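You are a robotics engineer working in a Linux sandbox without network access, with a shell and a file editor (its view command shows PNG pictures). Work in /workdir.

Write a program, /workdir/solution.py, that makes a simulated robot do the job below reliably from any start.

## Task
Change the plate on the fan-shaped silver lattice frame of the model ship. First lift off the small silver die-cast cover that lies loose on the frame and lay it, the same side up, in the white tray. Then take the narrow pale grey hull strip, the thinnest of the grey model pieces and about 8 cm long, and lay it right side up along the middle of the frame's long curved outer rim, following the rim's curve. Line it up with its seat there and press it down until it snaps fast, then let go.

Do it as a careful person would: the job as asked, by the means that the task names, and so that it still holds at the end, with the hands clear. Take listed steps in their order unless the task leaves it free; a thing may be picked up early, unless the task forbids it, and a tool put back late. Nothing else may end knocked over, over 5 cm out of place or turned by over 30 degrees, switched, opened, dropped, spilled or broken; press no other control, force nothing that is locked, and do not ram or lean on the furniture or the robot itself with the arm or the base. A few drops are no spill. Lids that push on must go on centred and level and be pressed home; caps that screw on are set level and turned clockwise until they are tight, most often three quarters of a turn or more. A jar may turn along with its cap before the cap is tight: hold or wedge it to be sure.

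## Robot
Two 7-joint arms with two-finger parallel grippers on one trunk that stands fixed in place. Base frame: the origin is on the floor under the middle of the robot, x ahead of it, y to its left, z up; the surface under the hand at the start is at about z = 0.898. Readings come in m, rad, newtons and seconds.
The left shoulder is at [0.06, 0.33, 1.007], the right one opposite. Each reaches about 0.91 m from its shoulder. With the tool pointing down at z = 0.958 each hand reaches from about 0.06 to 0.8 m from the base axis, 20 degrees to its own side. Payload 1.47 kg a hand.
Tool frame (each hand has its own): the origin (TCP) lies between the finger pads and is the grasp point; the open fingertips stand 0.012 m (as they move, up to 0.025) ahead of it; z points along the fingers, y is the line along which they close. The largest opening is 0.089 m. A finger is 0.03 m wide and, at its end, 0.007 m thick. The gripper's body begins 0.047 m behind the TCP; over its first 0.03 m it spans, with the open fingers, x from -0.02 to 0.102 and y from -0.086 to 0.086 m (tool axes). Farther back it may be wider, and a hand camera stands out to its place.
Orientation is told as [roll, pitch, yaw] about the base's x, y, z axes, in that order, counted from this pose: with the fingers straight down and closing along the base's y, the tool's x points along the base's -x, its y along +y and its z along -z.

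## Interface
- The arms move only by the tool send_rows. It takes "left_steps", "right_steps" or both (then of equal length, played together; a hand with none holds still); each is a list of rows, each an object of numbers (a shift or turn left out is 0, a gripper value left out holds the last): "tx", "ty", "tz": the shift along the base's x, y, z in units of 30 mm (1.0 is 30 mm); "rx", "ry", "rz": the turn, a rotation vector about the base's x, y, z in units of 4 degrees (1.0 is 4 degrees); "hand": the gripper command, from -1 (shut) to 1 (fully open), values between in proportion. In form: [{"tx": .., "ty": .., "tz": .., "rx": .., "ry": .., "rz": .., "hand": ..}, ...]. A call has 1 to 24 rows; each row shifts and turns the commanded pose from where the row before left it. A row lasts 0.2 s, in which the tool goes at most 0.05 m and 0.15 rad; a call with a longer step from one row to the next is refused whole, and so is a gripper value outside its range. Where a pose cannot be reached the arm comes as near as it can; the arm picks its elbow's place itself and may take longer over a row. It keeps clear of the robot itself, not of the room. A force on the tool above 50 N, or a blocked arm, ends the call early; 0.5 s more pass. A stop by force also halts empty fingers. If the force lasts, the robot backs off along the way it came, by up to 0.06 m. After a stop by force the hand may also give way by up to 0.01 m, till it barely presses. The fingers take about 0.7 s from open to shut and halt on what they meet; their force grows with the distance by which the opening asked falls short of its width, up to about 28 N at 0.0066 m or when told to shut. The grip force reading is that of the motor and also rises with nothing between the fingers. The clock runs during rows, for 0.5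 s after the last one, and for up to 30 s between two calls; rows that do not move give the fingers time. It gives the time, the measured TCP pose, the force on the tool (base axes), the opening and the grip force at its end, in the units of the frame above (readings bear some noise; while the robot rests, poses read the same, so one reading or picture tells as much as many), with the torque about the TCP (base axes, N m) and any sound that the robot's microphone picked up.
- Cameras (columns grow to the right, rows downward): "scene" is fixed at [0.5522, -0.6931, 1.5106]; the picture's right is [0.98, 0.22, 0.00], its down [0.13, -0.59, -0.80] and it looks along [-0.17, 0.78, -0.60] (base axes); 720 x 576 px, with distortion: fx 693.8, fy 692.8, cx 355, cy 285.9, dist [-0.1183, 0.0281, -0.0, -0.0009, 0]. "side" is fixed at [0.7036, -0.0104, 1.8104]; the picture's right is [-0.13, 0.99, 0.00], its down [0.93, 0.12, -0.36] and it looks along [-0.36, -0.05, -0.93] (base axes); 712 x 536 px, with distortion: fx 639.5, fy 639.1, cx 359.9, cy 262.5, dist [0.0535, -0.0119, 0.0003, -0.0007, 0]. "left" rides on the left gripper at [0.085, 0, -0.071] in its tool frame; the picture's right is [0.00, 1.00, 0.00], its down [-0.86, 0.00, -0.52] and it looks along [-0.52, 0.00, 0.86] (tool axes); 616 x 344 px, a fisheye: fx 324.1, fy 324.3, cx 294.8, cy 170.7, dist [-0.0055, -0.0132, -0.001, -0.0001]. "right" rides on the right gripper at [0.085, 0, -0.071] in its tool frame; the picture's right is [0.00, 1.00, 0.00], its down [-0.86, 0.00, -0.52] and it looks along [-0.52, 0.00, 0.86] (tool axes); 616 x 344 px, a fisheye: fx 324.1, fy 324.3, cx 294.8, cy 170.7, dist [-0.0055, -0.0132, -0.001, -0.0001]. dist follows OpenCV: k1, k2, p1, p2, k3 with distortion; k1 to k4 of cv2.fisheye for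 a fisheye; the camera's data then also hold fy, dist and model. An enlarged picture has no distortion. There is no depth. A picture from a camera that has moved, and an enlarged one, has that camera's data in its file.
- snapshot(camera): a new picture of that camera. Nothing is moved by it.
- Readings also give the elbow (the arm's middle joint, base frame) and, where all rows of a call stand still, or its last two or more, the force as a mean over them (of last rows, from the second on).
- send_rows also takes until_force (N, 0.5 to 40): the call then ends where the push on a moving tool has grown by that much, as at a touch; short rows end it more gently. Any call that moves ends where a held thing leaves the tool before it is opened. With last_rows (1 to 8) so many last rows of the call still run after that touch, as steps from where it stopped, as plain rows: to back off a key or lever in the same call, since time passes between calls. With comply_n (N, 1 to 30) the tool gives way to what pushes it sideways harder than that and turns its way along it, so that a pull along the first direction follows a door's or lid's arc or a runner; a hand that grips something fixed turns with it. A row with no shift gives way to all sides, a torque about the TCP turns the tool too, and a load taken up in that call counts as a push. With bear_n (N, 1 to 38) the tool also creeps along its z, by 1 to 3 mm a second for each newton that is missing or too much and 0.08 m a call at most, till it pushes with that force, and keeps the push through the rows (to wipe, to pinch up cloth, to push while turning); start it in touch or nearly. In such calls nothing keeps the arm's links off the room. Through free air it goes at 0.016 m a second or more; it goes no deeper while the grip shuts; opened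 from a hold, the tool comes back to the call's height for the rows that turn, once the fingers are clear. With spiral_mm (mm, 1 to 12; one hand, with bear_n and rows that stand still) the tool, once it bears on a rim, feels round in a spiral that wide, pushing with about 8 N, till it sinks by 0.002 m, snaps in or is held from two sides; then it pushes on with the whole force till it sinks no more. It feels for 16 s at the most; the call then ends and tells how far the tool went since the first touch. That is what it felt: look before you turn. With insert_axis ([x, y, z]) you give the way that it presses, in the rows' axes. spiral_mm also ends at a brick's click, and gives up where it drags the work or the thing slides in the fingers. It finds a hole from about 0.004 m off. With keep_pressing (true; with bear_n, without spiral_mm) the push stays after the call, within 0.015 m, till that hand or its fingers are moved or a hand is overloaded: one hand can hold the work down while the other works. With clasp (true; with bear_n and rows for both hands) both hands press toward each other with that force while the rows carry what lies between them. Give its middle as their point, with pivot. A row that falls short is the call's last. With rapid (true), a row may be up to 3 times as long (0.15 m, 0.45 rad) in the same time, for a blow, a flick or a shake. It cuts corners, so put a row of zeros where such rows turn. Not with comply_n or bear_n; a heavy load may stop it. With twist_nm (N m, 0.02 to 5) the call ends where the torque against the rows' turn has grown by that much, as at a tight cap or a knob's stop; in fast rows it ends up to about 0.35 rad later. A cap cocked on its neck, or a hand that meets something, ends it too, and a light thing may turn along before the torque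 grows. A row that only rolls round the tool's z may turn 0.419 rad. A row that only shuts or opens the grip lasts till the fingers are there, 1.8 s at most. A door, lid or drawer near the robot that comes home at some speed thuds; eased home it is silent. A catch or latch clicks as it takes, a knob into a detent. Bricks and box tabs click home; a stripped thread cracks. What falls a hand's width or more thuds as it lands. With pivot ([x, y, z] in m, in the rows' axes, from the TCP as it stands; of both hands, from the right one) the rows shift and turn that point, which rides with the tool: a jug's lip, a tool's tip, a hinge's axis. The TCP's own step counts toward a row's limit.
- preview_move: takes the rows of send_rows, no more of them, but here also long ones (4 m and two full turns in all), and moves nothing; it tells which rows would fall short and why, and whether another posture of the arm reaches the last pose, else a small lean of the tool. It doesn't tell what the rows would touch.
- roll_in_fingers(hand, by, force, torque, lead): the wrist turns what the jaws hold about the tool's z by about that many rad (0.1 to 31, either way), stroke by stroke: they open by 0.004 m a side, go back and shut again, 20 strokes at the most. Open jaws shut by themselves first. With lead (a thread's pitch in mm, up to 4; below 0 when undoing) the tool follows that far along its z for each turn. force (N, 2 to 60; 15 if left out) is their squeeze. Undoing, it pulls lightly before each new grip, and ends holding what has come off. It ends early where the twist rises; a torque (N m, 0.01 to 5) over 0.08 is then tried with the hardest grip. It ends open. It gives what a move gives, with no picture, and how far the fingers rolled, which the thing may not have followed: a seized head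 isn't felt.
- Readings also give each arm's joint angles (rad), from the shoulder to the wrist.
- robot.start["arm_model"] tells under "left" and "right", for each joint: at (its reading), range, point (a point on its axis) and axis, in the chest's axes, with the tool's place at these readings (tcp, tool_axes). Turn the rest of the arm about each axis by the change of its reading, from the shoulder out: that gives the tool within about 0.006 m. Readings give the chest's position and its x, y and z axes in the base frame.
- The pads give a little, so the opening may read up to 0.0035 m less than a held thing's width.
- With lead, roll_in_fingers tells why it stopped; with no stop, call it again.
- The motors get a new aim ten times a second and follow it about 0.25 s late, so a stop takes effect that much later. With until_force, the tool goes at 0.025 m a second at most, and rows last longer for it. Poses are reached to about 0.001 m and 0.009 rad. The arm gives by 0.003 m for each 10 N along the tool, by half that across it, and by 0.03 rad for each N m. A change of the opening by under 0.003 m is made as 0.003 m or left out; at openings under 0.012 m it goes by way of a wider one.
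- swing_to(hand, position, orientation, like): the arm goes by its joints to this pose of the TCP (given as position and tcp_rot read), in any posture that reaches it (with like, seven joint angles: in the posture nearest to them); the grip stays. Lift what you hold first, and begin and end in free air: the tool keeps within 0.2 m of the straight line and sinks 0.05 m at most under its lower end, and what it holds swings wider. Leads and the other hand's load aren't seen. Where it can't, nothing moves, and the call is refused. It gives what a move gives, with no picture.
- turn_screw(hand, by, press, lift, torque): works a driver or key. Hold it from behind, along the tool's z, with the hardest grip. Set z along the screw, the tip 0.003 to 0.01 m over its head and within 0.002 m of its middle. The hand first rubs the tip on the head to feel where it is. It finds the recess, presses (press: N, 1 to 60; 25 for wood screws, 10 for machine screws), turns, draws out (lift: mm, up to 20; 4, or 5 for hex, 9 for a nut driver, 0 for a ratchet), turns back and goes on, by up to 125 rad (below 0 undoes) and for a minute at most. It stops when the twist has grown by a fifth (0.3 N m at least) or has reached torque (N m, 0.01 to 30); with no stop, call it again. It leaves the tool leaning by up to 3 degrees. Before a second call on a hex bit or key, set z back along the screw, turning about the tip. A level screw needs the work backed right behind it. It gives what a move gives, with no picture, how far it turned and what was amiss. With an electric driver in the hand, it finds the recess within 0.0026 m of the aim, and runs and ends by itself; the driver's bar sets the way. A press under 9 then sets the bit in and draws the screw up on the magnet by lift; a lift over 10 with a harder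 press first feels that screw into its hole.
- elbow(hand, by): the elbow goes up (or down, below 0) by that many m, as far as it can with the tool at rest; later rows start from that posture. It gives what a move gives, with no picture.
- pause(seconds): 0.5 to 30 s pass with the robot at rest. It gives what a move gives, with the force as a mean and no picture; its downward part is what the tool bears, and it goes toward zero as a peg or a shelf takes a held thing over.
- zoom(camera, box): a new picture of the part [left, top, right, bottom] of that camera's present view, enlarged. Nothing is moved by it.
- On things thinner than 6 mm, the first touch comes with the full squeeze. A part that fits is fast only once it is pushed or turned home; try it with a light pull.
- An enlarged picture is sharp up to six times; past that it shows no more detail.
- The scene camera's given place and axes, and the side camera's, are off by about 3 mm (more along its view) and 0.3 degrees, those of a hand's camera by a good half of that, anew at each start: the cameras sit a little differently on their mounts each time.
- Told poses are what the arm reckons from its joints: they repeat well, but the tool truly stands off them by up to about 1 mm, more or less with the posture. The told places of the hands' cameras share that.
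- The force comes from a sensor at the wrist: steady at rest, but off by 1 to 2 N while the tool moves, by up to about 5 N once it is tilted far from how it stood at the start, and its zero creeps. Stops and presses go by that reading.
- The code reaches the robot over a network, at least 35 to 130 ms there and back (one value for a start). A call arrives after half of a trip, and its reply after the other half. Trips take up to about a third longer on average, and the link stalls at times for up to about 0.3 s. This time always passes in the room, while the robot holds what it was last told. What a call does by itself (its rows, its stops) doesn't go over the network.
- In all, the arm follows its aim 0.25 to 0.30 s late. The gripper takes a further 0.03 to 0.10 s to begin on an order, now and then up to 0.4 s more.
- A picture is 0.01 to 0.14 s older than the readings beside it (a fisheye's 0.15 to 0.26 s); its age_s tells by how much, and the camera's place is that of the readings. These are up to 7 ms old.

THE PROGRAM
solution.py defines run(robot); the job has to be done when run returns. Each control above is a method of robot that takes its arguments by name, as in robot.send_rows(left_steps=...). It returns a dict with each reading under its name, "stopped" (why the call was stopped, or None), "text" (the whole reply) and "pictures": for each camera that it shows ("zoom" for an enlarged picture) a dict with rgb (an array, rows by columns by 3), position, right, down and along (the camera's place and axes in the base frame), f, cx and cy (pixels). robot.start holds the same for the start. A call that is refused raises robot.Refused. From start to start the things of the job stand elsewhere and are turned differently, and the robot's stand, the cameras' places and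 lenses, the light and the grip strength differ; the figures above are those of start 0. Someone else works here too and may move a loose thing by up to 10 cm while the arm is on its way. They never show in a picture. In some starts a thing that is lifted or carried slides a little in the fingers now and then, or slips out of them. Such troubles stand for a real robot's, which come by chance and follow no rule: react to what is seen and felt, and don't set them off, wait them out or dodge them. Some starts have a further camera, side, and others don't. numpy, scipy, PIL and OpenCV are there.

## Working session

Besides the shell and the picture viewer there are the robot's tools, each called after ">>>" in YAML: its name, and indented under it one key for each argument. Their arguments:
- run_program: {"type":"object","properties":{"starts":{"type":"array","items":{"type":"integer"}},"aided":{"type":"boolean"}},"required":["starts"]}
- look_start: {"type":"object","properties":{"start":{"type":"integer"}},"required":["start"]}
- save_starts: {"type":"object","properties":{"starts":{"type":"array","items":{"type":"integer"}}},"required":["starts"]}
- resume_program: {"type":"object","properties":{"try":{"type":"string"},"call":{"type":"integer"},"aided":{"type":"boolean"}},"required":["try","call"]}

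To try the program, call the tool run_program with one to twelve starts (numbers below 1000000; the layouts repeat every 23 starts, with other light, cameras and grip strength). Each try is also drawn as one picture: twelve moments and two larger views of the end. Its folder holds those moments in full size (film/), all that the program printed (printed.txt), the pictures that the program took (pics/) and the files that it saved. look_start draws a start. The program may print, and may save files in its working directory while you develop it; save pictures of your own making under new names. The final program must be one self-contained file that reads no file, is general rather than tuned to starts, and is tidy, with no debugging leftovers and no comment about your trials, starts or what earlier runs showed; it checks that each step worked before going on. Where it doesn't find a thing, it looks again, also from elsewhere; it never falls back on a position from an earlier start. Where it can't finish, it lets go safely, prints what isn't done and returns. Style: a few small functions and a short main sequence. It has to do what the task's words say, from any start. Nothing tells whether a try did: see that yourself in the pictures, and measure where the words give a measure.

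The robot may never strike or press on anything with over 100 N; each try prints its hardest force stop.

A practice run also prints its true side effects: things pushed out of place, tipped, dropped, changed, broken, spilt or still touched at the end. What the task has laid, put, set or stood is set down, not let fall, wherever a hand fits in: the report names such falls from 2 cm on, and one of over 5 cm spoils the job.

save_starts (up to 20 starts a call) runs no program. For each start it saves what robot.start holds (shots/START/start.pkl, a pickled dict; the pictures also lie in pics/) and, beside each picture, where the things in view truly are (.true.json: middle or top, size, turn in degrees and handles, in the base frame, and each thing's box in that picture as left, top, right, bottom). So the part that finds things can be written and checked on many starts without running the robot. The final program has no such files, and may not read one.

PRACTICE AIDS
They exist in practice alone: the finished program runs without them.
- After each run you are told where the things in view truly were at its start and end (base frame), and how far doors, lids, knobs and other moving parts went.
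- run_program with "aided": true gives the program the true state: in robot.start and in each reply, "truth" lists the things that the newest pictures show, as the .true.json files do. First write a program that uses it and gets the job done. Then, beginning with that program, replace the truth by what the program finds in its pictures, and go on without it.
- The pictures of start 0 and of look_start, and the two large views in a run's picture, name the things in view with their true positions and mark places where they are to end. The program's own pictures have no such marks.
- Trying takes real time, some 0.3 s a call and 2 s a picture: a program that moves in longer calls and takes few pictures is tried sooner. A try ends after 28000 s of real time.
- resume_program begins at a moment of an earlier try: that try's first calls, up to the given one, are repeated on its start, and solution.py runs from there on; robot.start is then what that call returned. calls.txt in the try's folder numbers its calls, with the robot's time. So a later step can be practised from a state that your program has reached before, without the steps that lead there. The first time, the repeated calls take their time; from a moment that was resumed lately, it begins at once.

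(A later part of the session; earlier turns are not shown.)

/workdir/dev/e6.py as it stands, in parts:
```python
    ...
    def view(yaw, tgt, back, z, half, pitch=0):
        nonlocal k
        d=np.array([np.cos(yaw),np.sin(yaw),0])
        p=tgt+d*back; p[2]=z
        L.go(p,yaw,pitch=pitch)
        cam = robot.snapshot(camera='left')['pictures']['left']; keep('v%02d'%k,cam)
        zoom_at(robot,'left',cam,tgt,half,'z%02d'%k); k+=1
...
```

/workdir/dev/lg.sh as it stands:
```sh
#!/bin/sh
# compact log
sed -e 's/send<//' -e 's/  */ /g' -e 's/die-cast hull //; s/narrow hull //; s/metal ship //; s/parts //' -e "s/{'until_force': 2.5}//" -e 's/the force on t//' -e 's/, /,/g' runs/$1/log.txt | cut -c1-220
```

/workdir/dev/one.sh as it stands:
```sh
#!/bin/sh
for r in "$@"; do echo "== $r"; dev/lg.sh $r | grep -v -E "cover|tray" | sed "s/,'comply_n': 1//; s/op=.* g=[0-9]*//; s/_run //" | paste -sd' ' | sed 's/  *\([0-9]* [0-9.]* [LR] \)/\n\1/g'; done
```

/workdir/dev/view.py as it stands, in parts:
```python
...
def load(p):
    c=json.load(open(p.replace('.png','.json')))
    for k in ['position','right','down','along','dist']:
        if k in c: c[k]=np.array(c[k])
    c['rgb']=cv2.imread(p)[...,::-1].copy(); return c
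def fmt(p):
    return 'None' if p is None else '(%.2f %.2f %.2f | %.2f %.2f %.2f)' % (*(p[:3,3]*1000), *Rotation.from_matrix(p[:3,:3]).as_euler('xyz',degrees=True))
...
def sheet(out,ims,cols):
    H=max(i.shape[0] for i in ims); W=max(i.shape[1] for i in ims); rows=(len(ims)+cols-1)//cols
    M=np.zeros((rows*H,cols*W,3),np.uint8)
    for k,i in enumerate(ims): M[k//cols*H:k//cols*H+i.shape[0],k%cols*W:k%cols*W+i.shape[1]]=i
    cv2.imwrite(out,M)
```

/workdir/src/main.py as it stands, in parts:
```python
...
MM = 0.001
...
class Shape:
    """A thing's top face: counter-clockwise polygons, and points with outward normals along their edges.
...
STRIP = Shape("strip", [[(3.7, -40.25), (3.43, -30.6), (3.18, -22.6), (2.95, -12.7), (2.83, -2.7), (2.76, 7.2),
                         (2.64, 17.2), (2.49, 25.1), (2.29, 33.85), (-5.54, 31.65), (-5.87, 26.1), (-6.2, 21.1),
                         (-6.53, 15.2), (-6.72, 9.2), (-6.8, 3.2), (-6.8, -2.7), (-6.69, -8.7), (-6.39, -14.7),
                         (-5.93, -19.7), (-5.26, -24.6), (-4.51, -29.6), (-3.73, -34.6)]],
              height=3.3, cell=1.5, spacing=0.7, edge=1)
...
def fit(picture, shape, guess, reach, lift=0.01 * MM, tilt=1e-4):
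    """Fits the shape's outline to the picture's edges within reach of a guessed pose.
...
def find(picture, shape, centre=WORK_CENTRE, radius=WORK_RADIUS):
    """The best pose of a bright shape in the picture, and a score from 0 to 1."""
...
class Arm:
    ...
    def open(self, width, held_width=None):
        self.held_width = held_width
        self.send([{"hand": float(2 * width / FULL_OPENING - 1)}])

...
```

```bash
cd /workdir && dev/one.sh 036_start23
```

```text
== 036_start23
 TRUE frame ([0.42,-0.1,0.903],-90.0,0)  TRUE strip ([0.506,-0.101,0.91],-89.0,0)
1 96.9 R touch_down n=24  p=[504.7,-97.9,935.0] rot=[-0.2,0.1,-88.5] F=[-0.2,-0.4,0.6]  STOP
2 98.2 R touch_down n=22  p=[504.8,-97.9,935.0] rot=[-0.2,0.1,-88.5] F=[-0.3,-0.4,0.9]  STOP
3 99.4 R n=3 p=[504.9,-97.9,935.0] rot=[-0.2,0.1,-88.5] F=[-0.2,-0.4,0.7]    ## tips [-0.24,-0.35,0.73] [0.01,-0.02,0.0]
4 100.6 R n=3 {'bear_n': 12} p=[505.1,-97.9,934.7] rot=[0.0,0.3,-88.6] F=[-3.7,-1.6,12.8]    ## stiff [-3.41,-1.54,10.52] [-0.08,0.04,-0.01]
5 101.8 R n=3 {'bear_n': 12} p=[505.0,-97.9,934.7] rot=[0.2,0.3,-88.6] F=[-0.7,-0.2,10.4]    ## 0 [-0.94,-0.37,10.89] [-0.04,-0.04,0.01]
6 103.0 R n=3 {'bear_n': 12} p=[505.0,-97.9,934.7] rot=[0.3,0.4,-88.6] F=[0.8,0.6,11.2]    ## 1 [0.71,0.53,11.17] [-0.05,-0.07,0.01]
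7 104.1 R n=3 {'bear_n': 12} p=[504.9,-98.0,934.7] rot=[0.5,0.5,-88.5] F=[1.8,1.2,12.1]    ## 2 [1.7,1.16,12.08] [-0.04,-0.09,0.02]
8 105.3 R n=3 {'bear_n': 12} p=[504.1,-98.7,933.5] rot=[0.5,0.5,-88.6] F=[2.0,1.2,10.2]  {'heard': 'snap'}  TRUE strip ([0.506,-0.101,0.909],-90.0,0)  ## 3 [2.2,1.32,10.08] [-0.01,-0.11,0.01]
9 106.3 R move n=1 p=[500.8,-99.3,946.5] rot=[0.0,0.3,-88.6] F=[0.0,0.2,0.0]
10 107.1 R move n=1 p=[500.9,-100.3,953.6] rot=[0.1,0.3,-88.6] F=[-0.3,0.1,-0.3]  
```

```bash
cd /workdir && ls runs/033_start24/pics | grep png | tr '\n' ' '; python3 - <<'E'
import cv2,glob
exec(open('/workdir/dev/view.py').read())
z=sorted(glob.glob('runs/033_start24/pics/*_zoom.png'))
print(z)
sheet('/tmp/o.png',[cv2.resize(cv2.imread(f),(500,500)) for f in (z[2],z[3],z[4],z[5],z[7],z[-1])],3)
E
```

```text
000_left.png 000_right.png 000_scene.png 000_side.png 005_left.png 009_left.png 022_scene.png 023_right.png 024_left.png 025_side.png 028_left.png 032_left.png 044_left.png 055_scene.png 056_right.png 057_left.png 058_side.png 062_scene.png 063_right.png 064_left.png 065_side.png 069_left.png 070_scene.png 071_right.png 072_side.png 076_zoom.png 086_left.png 088_left.png 089_zoom.png 097_scene.png 098_right.png 099_left.png 100_side.png 107_zoom.png 119_scene.png 120_right.png 121_left.png 122_side.png 126_zoom.png 134_right.png 135_zoom.png 142_scene.png 143_right.png 144_left.png 145_side.png 149_zoom.png 152_zoom.png 156_zoom.png 157_right.png 161_zoom.png 167_scene.png 168_right.png 169_left.png 170_side.png 174_zoom.png 175_right.png 178_zoom.png 179_right.png 182_zoom.png 183_right.png 187_zoom.png 196_right.png 198_right.png 199_zoom.png 201_right.png 202_zoom.png 204_right.png 205_zoom.png ['runs/033_start24/pics/076_zoom.png', 'runs/033_start24/pics/089_zoom.png',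 'runs/033_start24/pics/107_zoom.png', 'runs/033_start24/pics/126_zoom.png', 'runs/033_start24/pics/135_zoom.png', 'runs/033_start24/pics/149_zoom.png', 'runs/033_start24/pics/152_zoom.png', 'runs/033_start24/pics/156_zoom.png', 'runs/033_start24/pics/161_zoom.png', 'runs/033_start24/pics/174_zoom.png', 'runs/033_start24/pics/178_zoom.png', 'runs/033_start24/pics/182_zoom.png', 'runs/033_start24/pics/187_zoom.png', 'runs/033_start24/pics/199_zoom.png', 'runs/033_start24/pics/202_zoom.png', 'runs/033_start24/pics/205_zoom.png']
```

View /tmp/o.png

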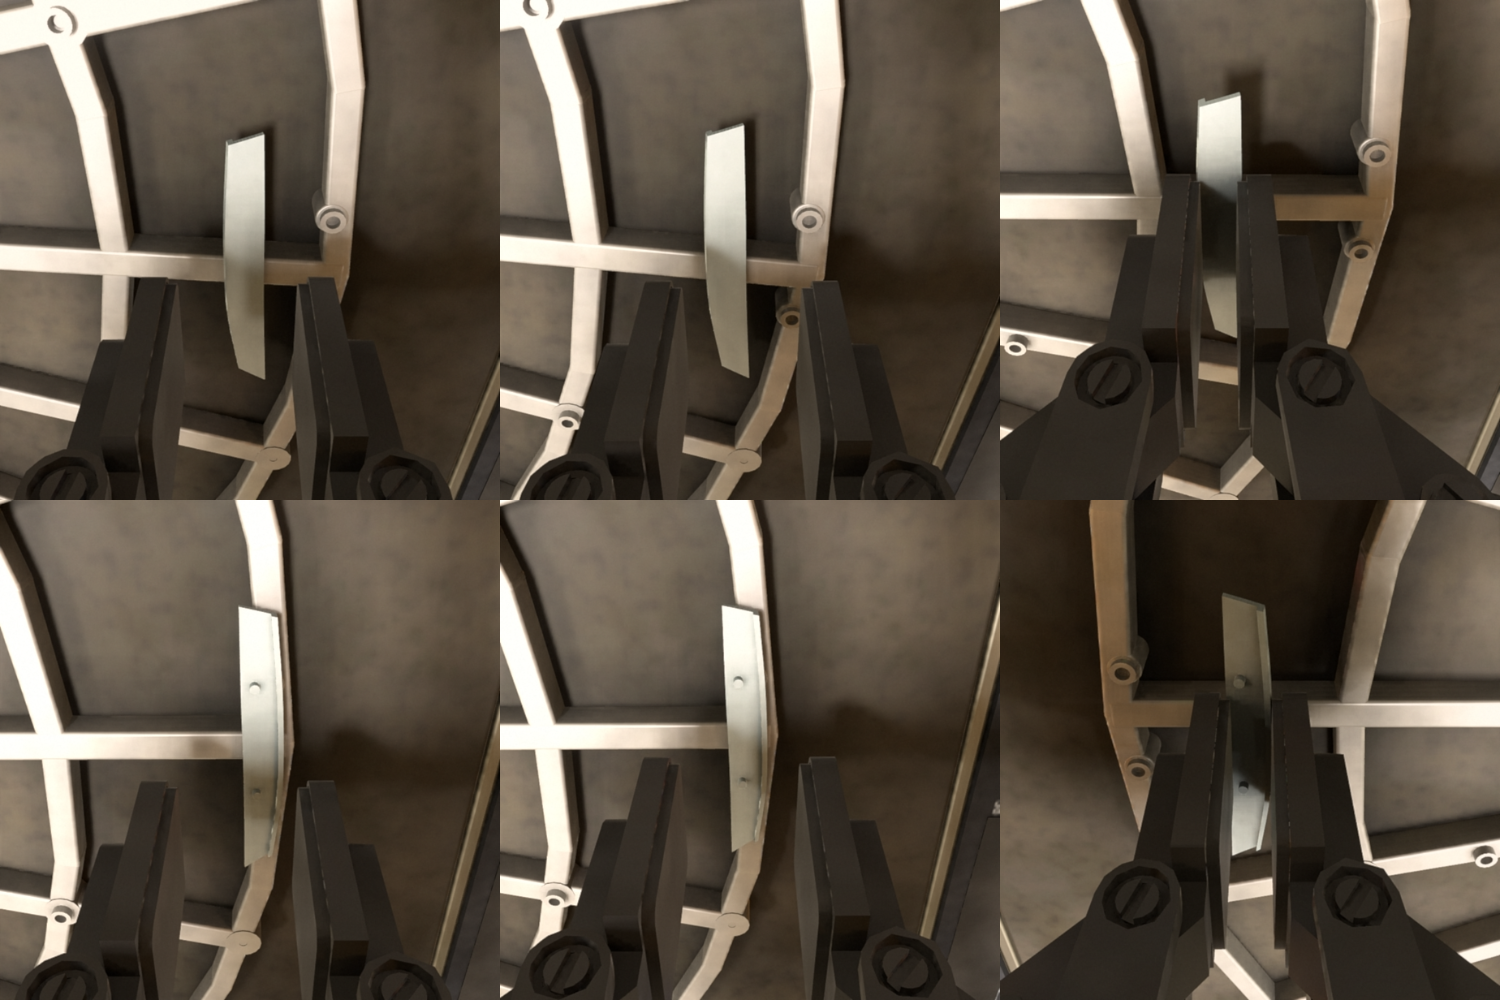

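View /workdir/runs/033_start24/pics/000_scene.png

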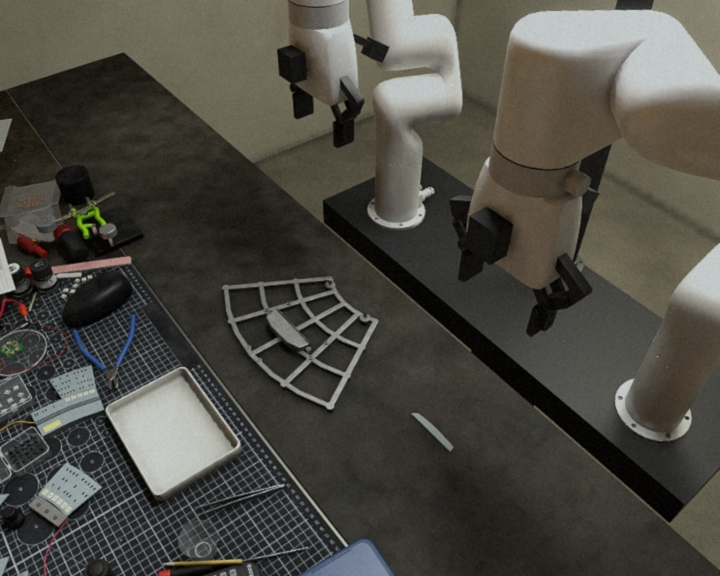

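```bash
cd /workdir && cat > /tmp/t.py <<'E'
exec(open('/workdir/dev/view.py').read())
MIR=Shape("mirror",[[(-x,y) for x,y in (STRIP.polygons[0]/MM)[::-1]]],3.3,1.5,0.7,1)
for f,c in (('076',(.45,.2)),('107',(.55,-.048)),('126',(.55,-.048)),('149',(.565,-.05)),('152',(.565,-.05)),('156',(.565,-.05)),('174',(.565,-.05)),('187',(.565,-.05))):
    p=load(f'runs/033_start24/pics/{f}_zoom.png')
    for sh in (STRIP,MIR):
        s,sc=find(p,sh,c,0.075)
        t,sh2=fit(p,sh,s,4*MM,lift=5*MM,tilt=0.1)
        t2,sh3=fit(p,sh,t,2*MM,lift=5*MM,tilt=0.1)
        print(f,sh.name,fmt(s),'%.2f'%sc,fmt(t),'%.2f'%sh2,fmt(t2),'%.2f'%sh3)
E
python3 /tmp/t.py
```

```text
076 strip (450.96 202.01 900.46 | -0.04 -0.01 -0.09) 0.92 (450.95 201.86 900.80 | -0.33 -1.42 -0.09) 1.00 (450.95 201.84 900.85 | -0.36 -1.94 -0.09) 1.00
076 mirror (451.02 198.43 900.67 | -0.00 -0.00 -178.18) 0.73 (451.03 198.41 900.27 | -0.66 -0.90 -178.14) 0.80 (451.03 198.45 900.22 | -0.62 -1.71 -178.13) 0.80
107 strip (550.81 -46.84 912.23 | 0.07 0.02 3.75) 0.81 (550.71 -44.94 915.27 | 2.46 2.32 3.76) 0.97 (550.71 -44.84 915.42 | 2.53 3.43 3.82) 0.96
107 mirror (551.12 -50.64 912.05 | 0.01 -0.00 -174.44) 0.53 (551.03 -49.11 915.17 | -2.38 3.18 -174.58) 0.75 (550.94 -48.08 917.07 | -3.43 9.47 -174.98) 0.77
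126 strip (553.35 -46.89 913.58 | 0.04 0.03 5.55) 0.85 (553.33 -45.71 915.59 | 1.60 2.46 5.53) 1.00 (553.33 -45.68 915.62 | 1.60 3.64 5.56) 1.00
126 mirror (553.75 -50.70 913.13 | 0.02 -0.01 -172.62) 0.64 (553.77 -49.57 916.11 | -2.05 3.24 -172.77) 0.78 (553.72 -48.45 918.20 | -3.17 9.11 -173.18) 0.80
149 strip (564.98 -21.66 905.80 | 0.00 0.00 179.68) 0.46 (564.99 -22.33 909.94 | -1.90 0.46 179.84) 0.54 (565.02 -23.27 911.72 | -4.76 0.73 179.80) 0.53
149 mirror (565.16 -39.47 906.00 | -0.00 -0.00 1.73) 0.52 (565.48 -48.10 918.45 | -6.91 -0.74 1.73) 0.79 (565.45 -46.60 918.64 | -9.62 -0.59 1.78) 0.84
152 strip (565.69 -66.59 909.99 | 0.02 0.00 179.68) 0.55 (565.73 -53.96 914.05 | 5.83 -0.32 179.93) 0.75 (565.72 -52.57 914.18 | 6.39 -1.50 179.85) 0.73
152 mirror (565.78 -66.51 911.19 | -0.04 -0.00 0.56) 0.50 (565.88 -62.47 914.92 | 2.08 0.91 0.53) 0.64 (565.91 -61.25 915.91 | 2.68 3.08 0.72) 0.63
156 strip (565.52 -66.25 910.47 | 0.00 -0.00 179.67) 0.46 (565.56 -51.48 915.09 | 8.45 0.36 -179.78) 0.72 (565.55 -51.36 914.96 | 9.44 0.08 -179.78) 0.72
156 mirror (569.08 -40.88 909.30 | 0.04 -0.00 -177.36) 0.45 (569.07 -39.08 912.18 | 6.36 -0.27 -177.85) 0.50 (569.01 -36.88 912.35 | 12.16 -0.41 -177.98) 0.51
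174 strip (564.76 -21.16 904.71 | 0.00 0.00 179.74) 0.45 (564.76 -22.02 907.72 | -2.32 0.46 179.83) 0.54 (564.75 -22.15 908.05 | -4.78 0.65 179.80) 0.54
174 mirror (569.10 -41.42 908.82 | 0.00 -0.00 -177.09) 0.43 (568.92 -40.20 913.03 | 5.28 -0.39 -177.83) 0.48 (568.83 -37.12 913.21 | 10.61 -0.85 -178.23) 0.48
187 strip (564.29 -50.84 909.58 | 0.00 -0.01 179.72) 0.60 (564.81 -51.22 913.76 | 10.21 0.92 -178.64) 0.68 (564.81 -51.38 913.81 | 11.97 1.16 -178.34) 0.68
187 mirror (564.46 -46.72 911.48 | -0.06 0.01 1.59) 0.75 (565.23 -46.40 917.38 | -12.15 -2.37 3.78) 0.74 (565.23 -46.45 917.57 | -13.38 -4.07 4.32) 0.76
```

```bash
cd /workdir && cat build.sh && cat src/a_vision.py
```

```text
#!/bin/sh
cd /workdir
cat src/a_vision.py src/b_arm.py src/c_task.py > src/main.py
if [ "$1" = final ]; then cp src/main.py solution.py; else cat src/main.py dev/tail.py $1 > solution.py; fi
python3 -m py_compile solution.py && wc -l solution.py
"""Moves the die-cast cover from the ship frame into the tray, then snaps the hull strip onto the rim.

Lengths are in metres and angles in radians, except for the outlines, which are in millimetres.
A pose is a 4 x 4 matrix in the base frame; the origin of each thing lies on its top face.
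"""
import cv2
import numpy as np
from scipy.ndimage import gaussian_filter1d, map_coordinates, maximum_filter
from scipy.spatial.transform import Rotation

MM = 0.001
TABLE_Z = 0.898
WORK_CENTRE, WORK_RADIUS = (0.5, 0.0), 0.45
FULL_OPENING = 0.0887
FINGER_LENGTH = 0.025        # from the TCP to the tips of nearly shut fingers
CARRY_Z = TABLE_Z + 0.044    # the TCP's height at which the held strip clears the frame and its screws
COVER_LIFT = 0.027           # takes all of the held cover over the tray's walls, however it lay
COVER_WIDTH, STRIP_WIDTH = 25.3 * MM, 9.7 * MM      # as the fingers read them
UPRIGHT_REACH = 0.675        # from the shoulder, with the fingers straight down


# ---------------------------------------------------------------- poses

def pose_at(position, yaw=0.0):
    pose = np.eye(4)
    pose[:3, :3] = Rotation.from_euler("z", yaw).as_matrix()
    pose[:3, 3] = position
    return pose


def shifted(x=0.0, y=0.0, z=0.0):
    return pose_at((x, y, z))


def at_height(pose, z):
    return shifted(z=z - pose[2, 3]) @ pose


def yaw_of(pose):
    return np.arctan2(pose[1, 0], pose[0, 0])


def wrap(angle, around=0.0):
    return (angle - around + np.pi) % (2 * np.pi) - np.pi + around


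def distance(a, b):
    """The horizontal distance between two poses."""
    return np.linalg.norm(a[:2, 3] - b[:2, 3])


def level(pose):
    return pose_at(pose[:3, 3], yaw_of(pose))


QUARTER_TURN, HALF_TURN = pose_at((0, 0, 0), np.pi / 2), pose_at((0, 0, 0), np.pi)


# ---------------------------------------------------------------- shapes

class Shape:
    """A thing's top face: counter-clockwise polygons, and points with outward normals along their edges.

    All in millimetres: its height over the table, the cell size at which it is searched for,
    the spacing of the points, and the width of its edges.
    """

    def __init__(self, name, polygons, height, cell, spacing, edge):
        self.name, self.height, self.cell, self.edge = name, height * MM, cell * MM, edge * MM
        polygons = [np.array(p, np.float32) for p in polygons]
        edges = []
        for polygon in polygons:
            for a, b in zip(polygon, np.roll(polygon, -1, axis=0)):
                count = max(1, round(np.linalg.norm(b - a) / spacing))
                normal = np.array([b[1] - a[1], a[0] - b[0]]) / np.linalg.norm(b - a)
                for share in (np.arange(count) + 0.5) / count:
                    point = a + share * (b - a)
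                    outside = tuple(map(float, point + 3 * normal))
                    if all(cv2.pointPolygonTest(p, outside, True) < -2.5 for p in polygons if p is not polygon):
                        edges.append([*point * MM, 0, *normal, 0])
        self.points, self.normals = np.hsplit(np.array(edges), 2)
        self.polygons = [p * MM for p in polygons]


def bar(a, b, width):
    side = np.array([b[1] - a[1], a[0] - b[0]]) / np.linalg.norm(b - a) * width / 2
    return [a + side, b + side, b - side, a - side]


def lattice():
    """The frame's spokes and arcs; the origin is the middle of the outer rim, x points outward."""
    radii, arc_widths = (114.4, 169.1, 224.0, 278.8), (6.4, 6.5, 6.8, 6.9)

    def node(radius, degrees):
        return radius * np.array([np.cos(np.radians(degrees)), np.sin(np.radians(degrees))]) - (radii[-1], 0)

    spokes = [bar(node(radii[0], a), node(radii[-1], a), 7.5) for a in range(-30, 31, 15)]
    return spokes + [bar(node(r, a), node(r, a + 10), width)
                     for r, width in zip(radii, arc_widths) for a in range(-30, 30, 10)]


FRAME = Shape("frame", lattice(), height=9, cell=3, spacing=3, edge=1)
TRAY = Shape("tray", [[(60, -72), (60, 72), (52, 80), (-52, 80), (-60, 72), (-60, -72), (-52, -80), (52, -80)]],
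             height=22, cell=4, spacing=4, edge=4)
COVER = Shape("cover", [[(-12.5, -40), (6.5, -38), (12.5, -20), (12.5, 20), (6.5, 38), (-12.5, 40)]],
              height=16, cell=1.5, spacing=1.5, edge=2.5)
STRIP = Shape("strip", [[(3.7, -40.25), (3.43, -30.6), (3.18, -22.6), (2.95, -12.7), (2.83, -2.7), (2.76, 7.2),
                         (2.64, 17.2), (2.49, 25.1), (2.29, 33.85), (-5.54, 31.65), (-5.87, 26.1), (-6.2, 21.1),
                         (-6.53, 15.2), (-6.72, 9.2), (-6.8, 3.2), (-6.8, -2.7), (-6.69, -8.7), (-6.39, -14.7),
                         (-5.93, -19.7), (-5.26, -24.6), (-4.51, -29.6), (-3.73, -34.6)]],
              height=3.3, cell=1.5, spacing=0.7, edge=1)
HOLES = Shape("seat", [[(1.7 * np.cos(a), y - 1.7 * np.sin(a)) for a in np.radians(range(0, 360, 15))]
                       for y in (-15, 15)], height=11, cell=0.3, spacing=1, edge=0.4)
SEAT = shifted(-2.5 * MM, 1.9 * MM, 1.5 * MM)       # from the frame to the middle between the holes for the pegs


# ---------------------------------------------------------------- seeing

def project(picture, points):
    """The pixels (column, row) at which points of the base frame appear."""
    rays = (points - picture["position"]) @ np.array([picture[k] for k in ("right", "down", "along")]).T
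    a, b = np.moveaxis(rays[..., :2] / np.maximum(rays[..., 2:], 1e-6), -1, 0)
    k, r2 = picture.get("dist"), a * a + b * b
    if picture.get("model") == "fisheye":
        angle = np.arctan(np.sqrt(r2))
        scale = angle * np.polyval([*k[::-1], 1], angle ** 2) / np.sqrt(r2 + 1e-18)
        a, b = a * scale, b * scale
    elif k is not None:
        scale = np.polyval([k[4], k[1], k[0], 1], np.minimum(r2, 2))
        a, b = (a * scale + 2 * k[2] * a * b + k[3] * (r2 + 2 * a * a),
                b * scale + 2 * k[3] * a * b + k[2] * (r2 + 2 * b * b))
    return np.stack([picture["cx"] + picture["f"] * a, picture["cy"] + picture.get("fy", picture["f"]) * b], -1)


def brightness(picture, points):
    """The grey values at which points of the base frame appear; NaN outside the picture."""
    if "grey" not in picture:
        picture["grey"] = picture["rgb"].mean(axis=2)
    pixels = project(picture, points)
    return map_coordinates(picture["grey"], [pixels[..., 1], pixels[..., 0]], order=1, cval=np.nan)


def edge_offsets(picture, points, normals, reach, blur):
    """How far along each normal the picture turns from bright to dark, and where it does so clearly."""
    steps = np.linspace(-reach, reach, 41)
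    step, row = steps[1] - steps[0], np.arange(len(points))
    profiles = brightness(picture, points[:, None] + steps[:, None] * normals[:, None])
    seen, profiles = np.isfinite(profiles).all(axis=1), np.nan_to_num(profiles)
    slopes = -gaussian_filter1d(profiles, max(1.2, blur / step), axis=1, order=1, mode="nearest")
    peak = slopes[:, 1:-1].argmax(axis=1) + 1
    before, at, after = (slopes[row, peak + i] for i in (-1, 0, 1))
    offsets = steps[peak] + step * np.clip(0.5 * (before - after) / (before - 2 * at + after - 1e-9), -1, 1)
    inner, outer = (profiles[row, np.clip(peak + i, 0, 40)] for i in (-8, 8))
    return offsets, seen & (inner - outer > 4 + 0.1 * inner), seen


def fit(picture, shape, guess, reach, lift=0.01 * MM, tilt=1e-4):
    """Fits the shape's outline to the picture's edges within reach of a guessed pose.

    lift and tilt tell how unsure the guess's height and slope are. Returns the pose and the share
    of the outline in view that lies on edges.
    """
    pose, moved = guess.copy(), np.zeros(6)
    prior = np.diag(1 / np.array([0.05, 0.05, lift, tilt, tilt, 1.0]) ** 2)
    pixel = np.linalg.norm(guess[:3, 3] - picture["position"]) / picture["f"]
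    finest = max(shape.edge, 2.5 * pixel)
    for span in np.geomspace(max(reach, finest), finest, 7):
        arms, normals, up = shape.points @ pose[:3, :3].T, shape.normals @ pose[:3, :3].T, pose[:3, 2]
        offsets, clear, seen = edge_offsets(picture, arms + pose[:3, 3], normals, span, 0.7 * pixel)
        rays = arms + pose[:3, 3] - picture["position"]
        gains = normals - np.outer((normals * rays).sum(axis=1) / (rays @ up), up)
        jacobian, change = np.hstack([gains, np.cross(arms, gains)]), np.zeros(6)
        for tolerance in np.geomspace(span, span / 7, 8):
            weights = clear / (1 + ((offsets - jacobian @ change) / tolerance) ** 2) / (0.5 * span) ** 2
            change = np.linalg.solve(jacobian.T * weights @ jacobian + prior,
                                     jacobian.T @ (weights * offsets) - prior @ moved)
        moved += change
        pose[:3, 3] += change[:3]
        pose[:3, :3] = Rotation.from_rotvec(change[3:]).as_matrix() @ pose[:3, :3]
    on_edge = clear & (np.abs(offsets - jacobian @ change) < 0.3 * finest)
    return pose, on_edge.sum() / max(seen.sum(), 0.5 * len(seen))


def top_view(picture, z, centre, radius, cell):
    """A level grid of points round centre, and the grey values there; what is out of view counts as dark."""
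    axis = np.arange(-radius, radius, cell)
    grid = np.stack(np.broadcast_arrays(centre[0] + axis, centre[1] + axis[:, None], z), axis=-1)
    view = brightness(picture, grid)
    return grid, np.float32(np.nan_to_num(view, nan=np.percentile(picture["grey"], 25)))


def best_matches(grid, shape, match):
    """Tries the shape's silhouette at all turns; match scores it at all places. Returns four poses with scores."""
    best, best_yaw = np.zeros((2, *grid.shape[:2]))
    for yaw in np.radians(np.arange(0, 360, 4)):
        corners = [p @ pose_at((0, 0, 0), yaw)[:2, :2].T / shape.cell for p in shape.polygons]
        low = np.floor(np.vstack(corners).min(axis=0)).astype(int) - 4
        size = np.ceil(np.vstack(corners).max(axis=0)).astype(int) + 5 - low
        silhouette = np.zeros(4 * size[::-1], np.uint8)
        for polygon in corners:
            cv2.fillPoly(silhouette, [np.round(4 * (polygon - low) + 1.5).astype(np.int32)], 255)
        scores = match(np.float32(cv2.resize(silhouette, tuple(size), interpolation=cv2.INTER_AREA)))
        scores = cv2.warpAffine(scores, np.c_[np.eye(2), -low], best.shape)
        best_yaw[scores > best], best = yaw, np.maximum(best, scores)
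    peaks = np.argwhere((best == maximum_filter(best, 11)) & (best > 0.3))
    peaks = sorted(map(tuple, peaks), key=lambda peak: -best[peak])[:4]
    return [(pose_at(grid[peak], best_yaw[peak]), best[peak]) for peak in peaks]


def find(picture, shape, centre=WORK_CENTRE, radius=WORK_RADIUS):
    """The best pose of a bright shape in the picture, and a score from 0 to 1."""
    grid, view = top_view(picture, TABLE_Z + shape.height, centre, radius, shape.cell)
    view += 3 * (np.indices(view.shape).sum(axis=0) % 2)        # keeps blank areas from matching
    best = None, 0.0
    for guess, likeness in best_matches(grid, shape, lambda s: cv2.matchTemplate(view, s, cv2.TM_CCOEFF_NORMED)):
        for turned in (guess, guess @ HALF_TURN):
            pose, share = fit(picture, shape, turned, 3 * shape.cell, lift=3 * MM, tilt=0.005)
            if share * likeness ** 0.5 > best[1]:
                best = pose, share * likeness ** 0.5
    return best


def morph(image, operation, size):
    return cv2.morphologyEx(image, operation, cv2.getStructuringElement(cv2.MORPH_ELLIPSE, (size, size)))


def inside_tray(tray, points):
    """How far points lie inside the tray's outline."""
    return (TRAY.polygons[0].max(axis=0) - np.abs((points - tray[:3, 3]) @ tray[:3, :2])).min(axis=-1)


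def find_cover(picture, tray, place):
    """The cover's pose near a place, or None.

    Outside the tray it is a bright patch wider than the frame's bars; inside, only its dark outline shows.
    """
    grid, view = top_view(picture, TABLE_Z + COVER.height, place[:2, 3], 0.17, COVER.cell)
    view, depth = np.log(view + 10), inside_tray(tray, grid)
    dark = np.percentile(view, 25)
    patches = morph(np.where(depth < -2 * MM, view, dark), cv2.MORPH_OPEN, 7)
    edges = (morph(patches, cv2.MORPH_GRADIENT, 3) / 0.3 * (depth < -4 * MM)
             + morph(cv2.GaussianBlur(view, (0, 0), 0.6), cv2.MORPH_BLACKHAT, 5) / 0.05 * (depth > 11 * MM))
    edges = morph(np.minimum(edges, 1) ** 2, cv2.MORPH_DILATE, 3)
    not_cover = np.maximum(edges, (patches < dark + 0.25) & (depth < -4 * MM))

    def match(silhouette):
        body = np.float32(silhouette > 127)
        rim, core = body - morph(body, cv2.MORPH_ERODE, 3), morph(body, cv2.MORPH_ERODE, 9)
        return (cv2.matchTemplate(edges, rim / rim.sum(), cv2.TM_CCORR)
                - cv2.matchTemplate(not_cover, core / core.sum(), cv2.TM_CCORR))

    found = [(score - 20 * distance(pose, place) ** 2, pose) for pose, score in best_matches(grid, COVER, match)]
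    score, pose = max(found, key=lambda pair: pair[0], default=(0, None))
    return pose if score > 0.5 else None
```

```bash
cd /workdir && cat src/b_arm.py
```

```text
# ---------------------------------------------------------------- the robot

class Unfinished(Exception):
    """The job can't be carried on."""


class Missed(Exception):
    """The fingers don't have the thing, or no longer have it."""


class Arm:
    """One arm. Its pose is the TCP's, counted from the fingers pointing down and closing along y."""

    def __init__(self, robot, side, pictures):
        self.robot, self.side, self.pictures, self.reply = robot, side, pictures, robot.start
        self.sign = 1 if side == "left" else -1
        self.mid_yaw = 2.4 * self.sign
        self.shoulder = np.add(robot.start["chest position"], robot.start["arm_model"][side]["point"][0])
        self.first_pose, self.heard, self.held_width, self.taken_at = self.pose, "", None, None

    @property
    def pose(self):
        pose = pose_at(self.reply[f"{self.side}_position"])
        pose[:3, :3] = Rotation.from_euler("xyz", self.reply[f"{self.side}_tcp_rot"]).as_matrix()
        return pose

    @property
    def z(self):
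        return self.pose[2, 3]

    @property
    def opening(self):
        return self.reply[f"{self.side}_opening"]

    @property
    def snapped(self):
        """Whether a snap was heard, and no pop of the part coming off again after it."""
        return self.heard.rfind("snap") > self.heard.rfind("pop")

    def stretch(self, pose):
        return np.linalg.norm(pose[:2, 3] - self.shoulder[:2])

    def grip_pose(self, pose, turn=0.0):
        """The upright pose that grips a thing across its width and leaves the wrist room for a later turn."""
        def effort(yaw):
            yaw = wrap(yaw, self.mid_yaw)
            strain = max(abs(yaw - self.mid_yaw), abs(wrap(yaw + turn - self.mid_yaw)))
            return abs(yaw - wrap(yaw_of(self.pose), self.mid_yaw)) + 10 * (strain > 2.8)
        return pose_at(pose[:3, 3], min(yaw_of(pose) + np.pi / 2, yaw_of(pose) - np.pi / 2, key=effort))

    def leaning(self, pose):
        """Tips an upright pose about the fingertips, as far as the arm needs in order to reach it."""
        outward = np.append(pose[:2, 3] - self.shoulder[:2], 0) / self.stretch(pose)
        lean = np.clip((self.stretch(pose) - UPRIGHT_REACH) / 0.24, 0, 0.45)
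        tips = pose @ shifted(z=-FINGER_LENGTH)
        tips[:3, :3] = Rotation.from_rotvec(lean * np.cross(outward, (0, 0, 1))).as_matrix() @ tips[:3, :3]
        return shifted(z=40 * MM * lean) @ tips @ shifted(z=FINGER_LENGTH)

    def send(self, rows, **options):
        self.pictures.clear()
        self.reply = self.robot.send_rows(**{f"{self.side}_steps": rows}, **options)
        self.heard += str(self.reply.get("heard", ""))
        if self.held_width and abs(self.opening - self.held_width) > 2 * MM:
            raise Missed
        return self.reply["stopped"]

    def open(self, width, held_width=None):
        self.held_width = held_width
        self.send([{"hand": float(2 * width / FULL_OPENING - 1)}])

    def grip(self, width, squeeze):
        """Shuts on a thing of this width. From here on, any move raises Missed if it isn't in the fingers."""
        self.open(width - squeeze, width)
        self.taken_at = self.pose

    def move(self, target, step=40 * MM, **options):
        """Goes straight to a pose, turning the wrist within its range. Returns why it stopped, if it did."""
        ends = self.pose, target
        yaws = [wrap(yaw_of(end), self.mid_yaw) for end in ends]
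        leans = [Rotation.from_matrix((end @ pose_at((0, 0, 0), -yaw))[:3, :3]).as_rotvec()
                 for end, yaw in zip(ends, yaws)]
        shift = target[:3, 3] - ends[0][:3, 3]
        angle = abs(yaws[1] - yaws[0]) + np.linalg.norm(leans[1] - leans[0])
        count = 1 + int(max(np.linalg.norm(shift) / step, angle / 0.14))
        path = (Rotation.from_rotvec(np.linspace(*leans, count + 1))
                * Rotation.from_euler("z", np.linspace(*yaws, count + 1)))
        rows = [dict(zip(("tx", "ty", "tz", "rx", "ry", "rz"), map(float, [*shift / count / 0.03, *turn / 4])))
                for turn in (path[1:] * path[:-1].inv()).as_rotvec(degrees=True)]
        for first in range(0, count, 24):
            if self.send(rows[first:first + 24], **options):
                break
        return self.reply["stopped"]

    def rise(self, z, step=40 * MM):
        """Goes straight up to this height; after a press, the first move only takes the load off."""
        for _ in range(3):
            if self.z < z - 1.5 * MM:
                self.move(at_height(self.pose, z), step)

    def hover(self, pose, height):
        """Goes to where the hand's camera looks at an upright pose's place, the TCP this far over the table."""
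        self.rise(TABLE_Z + 0.07)
        low = self.leaning(at_height(pose, TABLE_Z + FINGER_LENGTH))
        self.move(low @ shifted(z=height - FINGER_LENGTH))

    def touch_down(self, tips_z=TABLE_Z - 10 * MM):
        """Sinks till it meets something, twice over to be sure, at most till the fingertips are at tips_z."""
        last = np.inf
        while last - self.z > 0.7 * MM and self.z > tips_z + FINGER_LENGTH + 0.7 * MM:
            last, drop = self.z, min(self.z - FINGER_LENGTH - tips_z, 24 * MM)
            count = int(np.ceil(0.99 * drop / MM))
            self.send([{"tz": float(-drop / count / 0.03)}] * count, until_force=2.5)

    def load(self):
        """The weight that hangs on the resting hand."""
        self.send([{}] * 4)
        return -self.reply[f"{self.side}_mean force"][2]

    def let_go(self):
        """Opens the fingers a little and draws them straight up."""
        self.open(self.opening + 9 * MM)
        self.rise(self.z + 15 * MM, 5 * MM)
        self.rise(TABLE_Z + 0.085)

    def put_back(self):
        """Sets what it holds down where the hand took it."""
        self.move(at_height(self.taken_at, max(self.z, self.taken_at[2, 3] + 15 * MM)), 20 * MM)
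        self.touch_down()
        self.let_go()

    def park(self):
        home = pose_at((0.33, 0.45 * self.sign, TABLE_Z + 0.27))
        if distance(self.pose, home) > 0.01:
            self.rise(TABLE_Z + 0.15)
            self.move(home)

    def zoom(self, pose):
        """An enlarged picture of a place, from the hand's camera."""
        view = self.robot.start["pictures"][self.side]
        centre = project(view, (self.first_pose @ np.linalg.inv(self.pose) @ pose)[:3, 3])
        half = np.array([130, 65])
        centre = np.clip(centre, half, view["rgb"].shape[1::-1] - half)
        box = [int(edge) for edge in (*centre - half, *centre + half)]
        return self.robot.zoom(camera=self.side, box=box)["pictures"]["zoom"]


class Bench:
    """The two arms and the cameras, and the ways of finding things with them."""

    def __init__(self, robot):
        self.robot, self.pictures = robot, dict(robot.start["pictures"])
        self.arms = [Arm(robot, side, self.pictures) for side in ("left", "right")]

    def look(self, camera):
        """The camera's present picture; it is taken anew after any move."""
        if camera not in self.pictures:
            self.pictures[camera] = self.robot.snapshot(camera=camera)["pictures"][camera]
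        return self.pictures[camera]

    def nearer_arm(self, *poses):
        """The arm that best reaches all of these poses; the other one is moved out of its way."""
        near, far = sorted(self.arms, key=lambda arm: max(map(arm.stretch, poses)))
        far.park()
        return near

    def search(self, shape):
        """The shape's pose from the camera that shows it best, or None."""
        finds = [find(self.look(camera), shape) for camera in self.robot.start["pictures"]]
        pose, score = max(finds, key=lambda found: found[1])
        return level(pose) if score > 0.65 else None

    def locate(self, shape):
        """Searches for the shape, if need be again with the arms out of the way and from other places."""
        pose, places = self.search(shape), [None, (0.4, 0.05), (0.55, -0.1), (0.4, 0.25), (0.3, -0.15)]
        while pose is None:
            if not places:
                raise Unfinished(f"the {shape.name} is nowhere to be seen")
            for arm in self.arms:
                arm.park()
            if place := places.pop(0):
                view = pose_at((*place, TABLE_Z + 0.22))
                self.nearer_arm(view).move(view)
            pose = self.search(shape)
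        return pose

    def inspect(self, arm, shape, pose, turn=0.0):
        """Hovers over a thing and measures it from close by, following it if it has been moved.

        Returns its pose, or None if it isn't in view.
        """
        for _ in range(4):
            arm.hover(arm.grip_pose(pose, turn), 0.058)
            seen, score = find(arm.zoom(pose), shape, pose[:2, 3], 0.075)
            if score > 0.45 and distance(seen, pose) < 12 * MM:
                return seen
            if score <= 0.45:
                seen, score = find(self.look(arm.side), shape, pose[:2, 3], 0.17)
            if score <= 0.45:
                return None
            pose = seen
        return None
```

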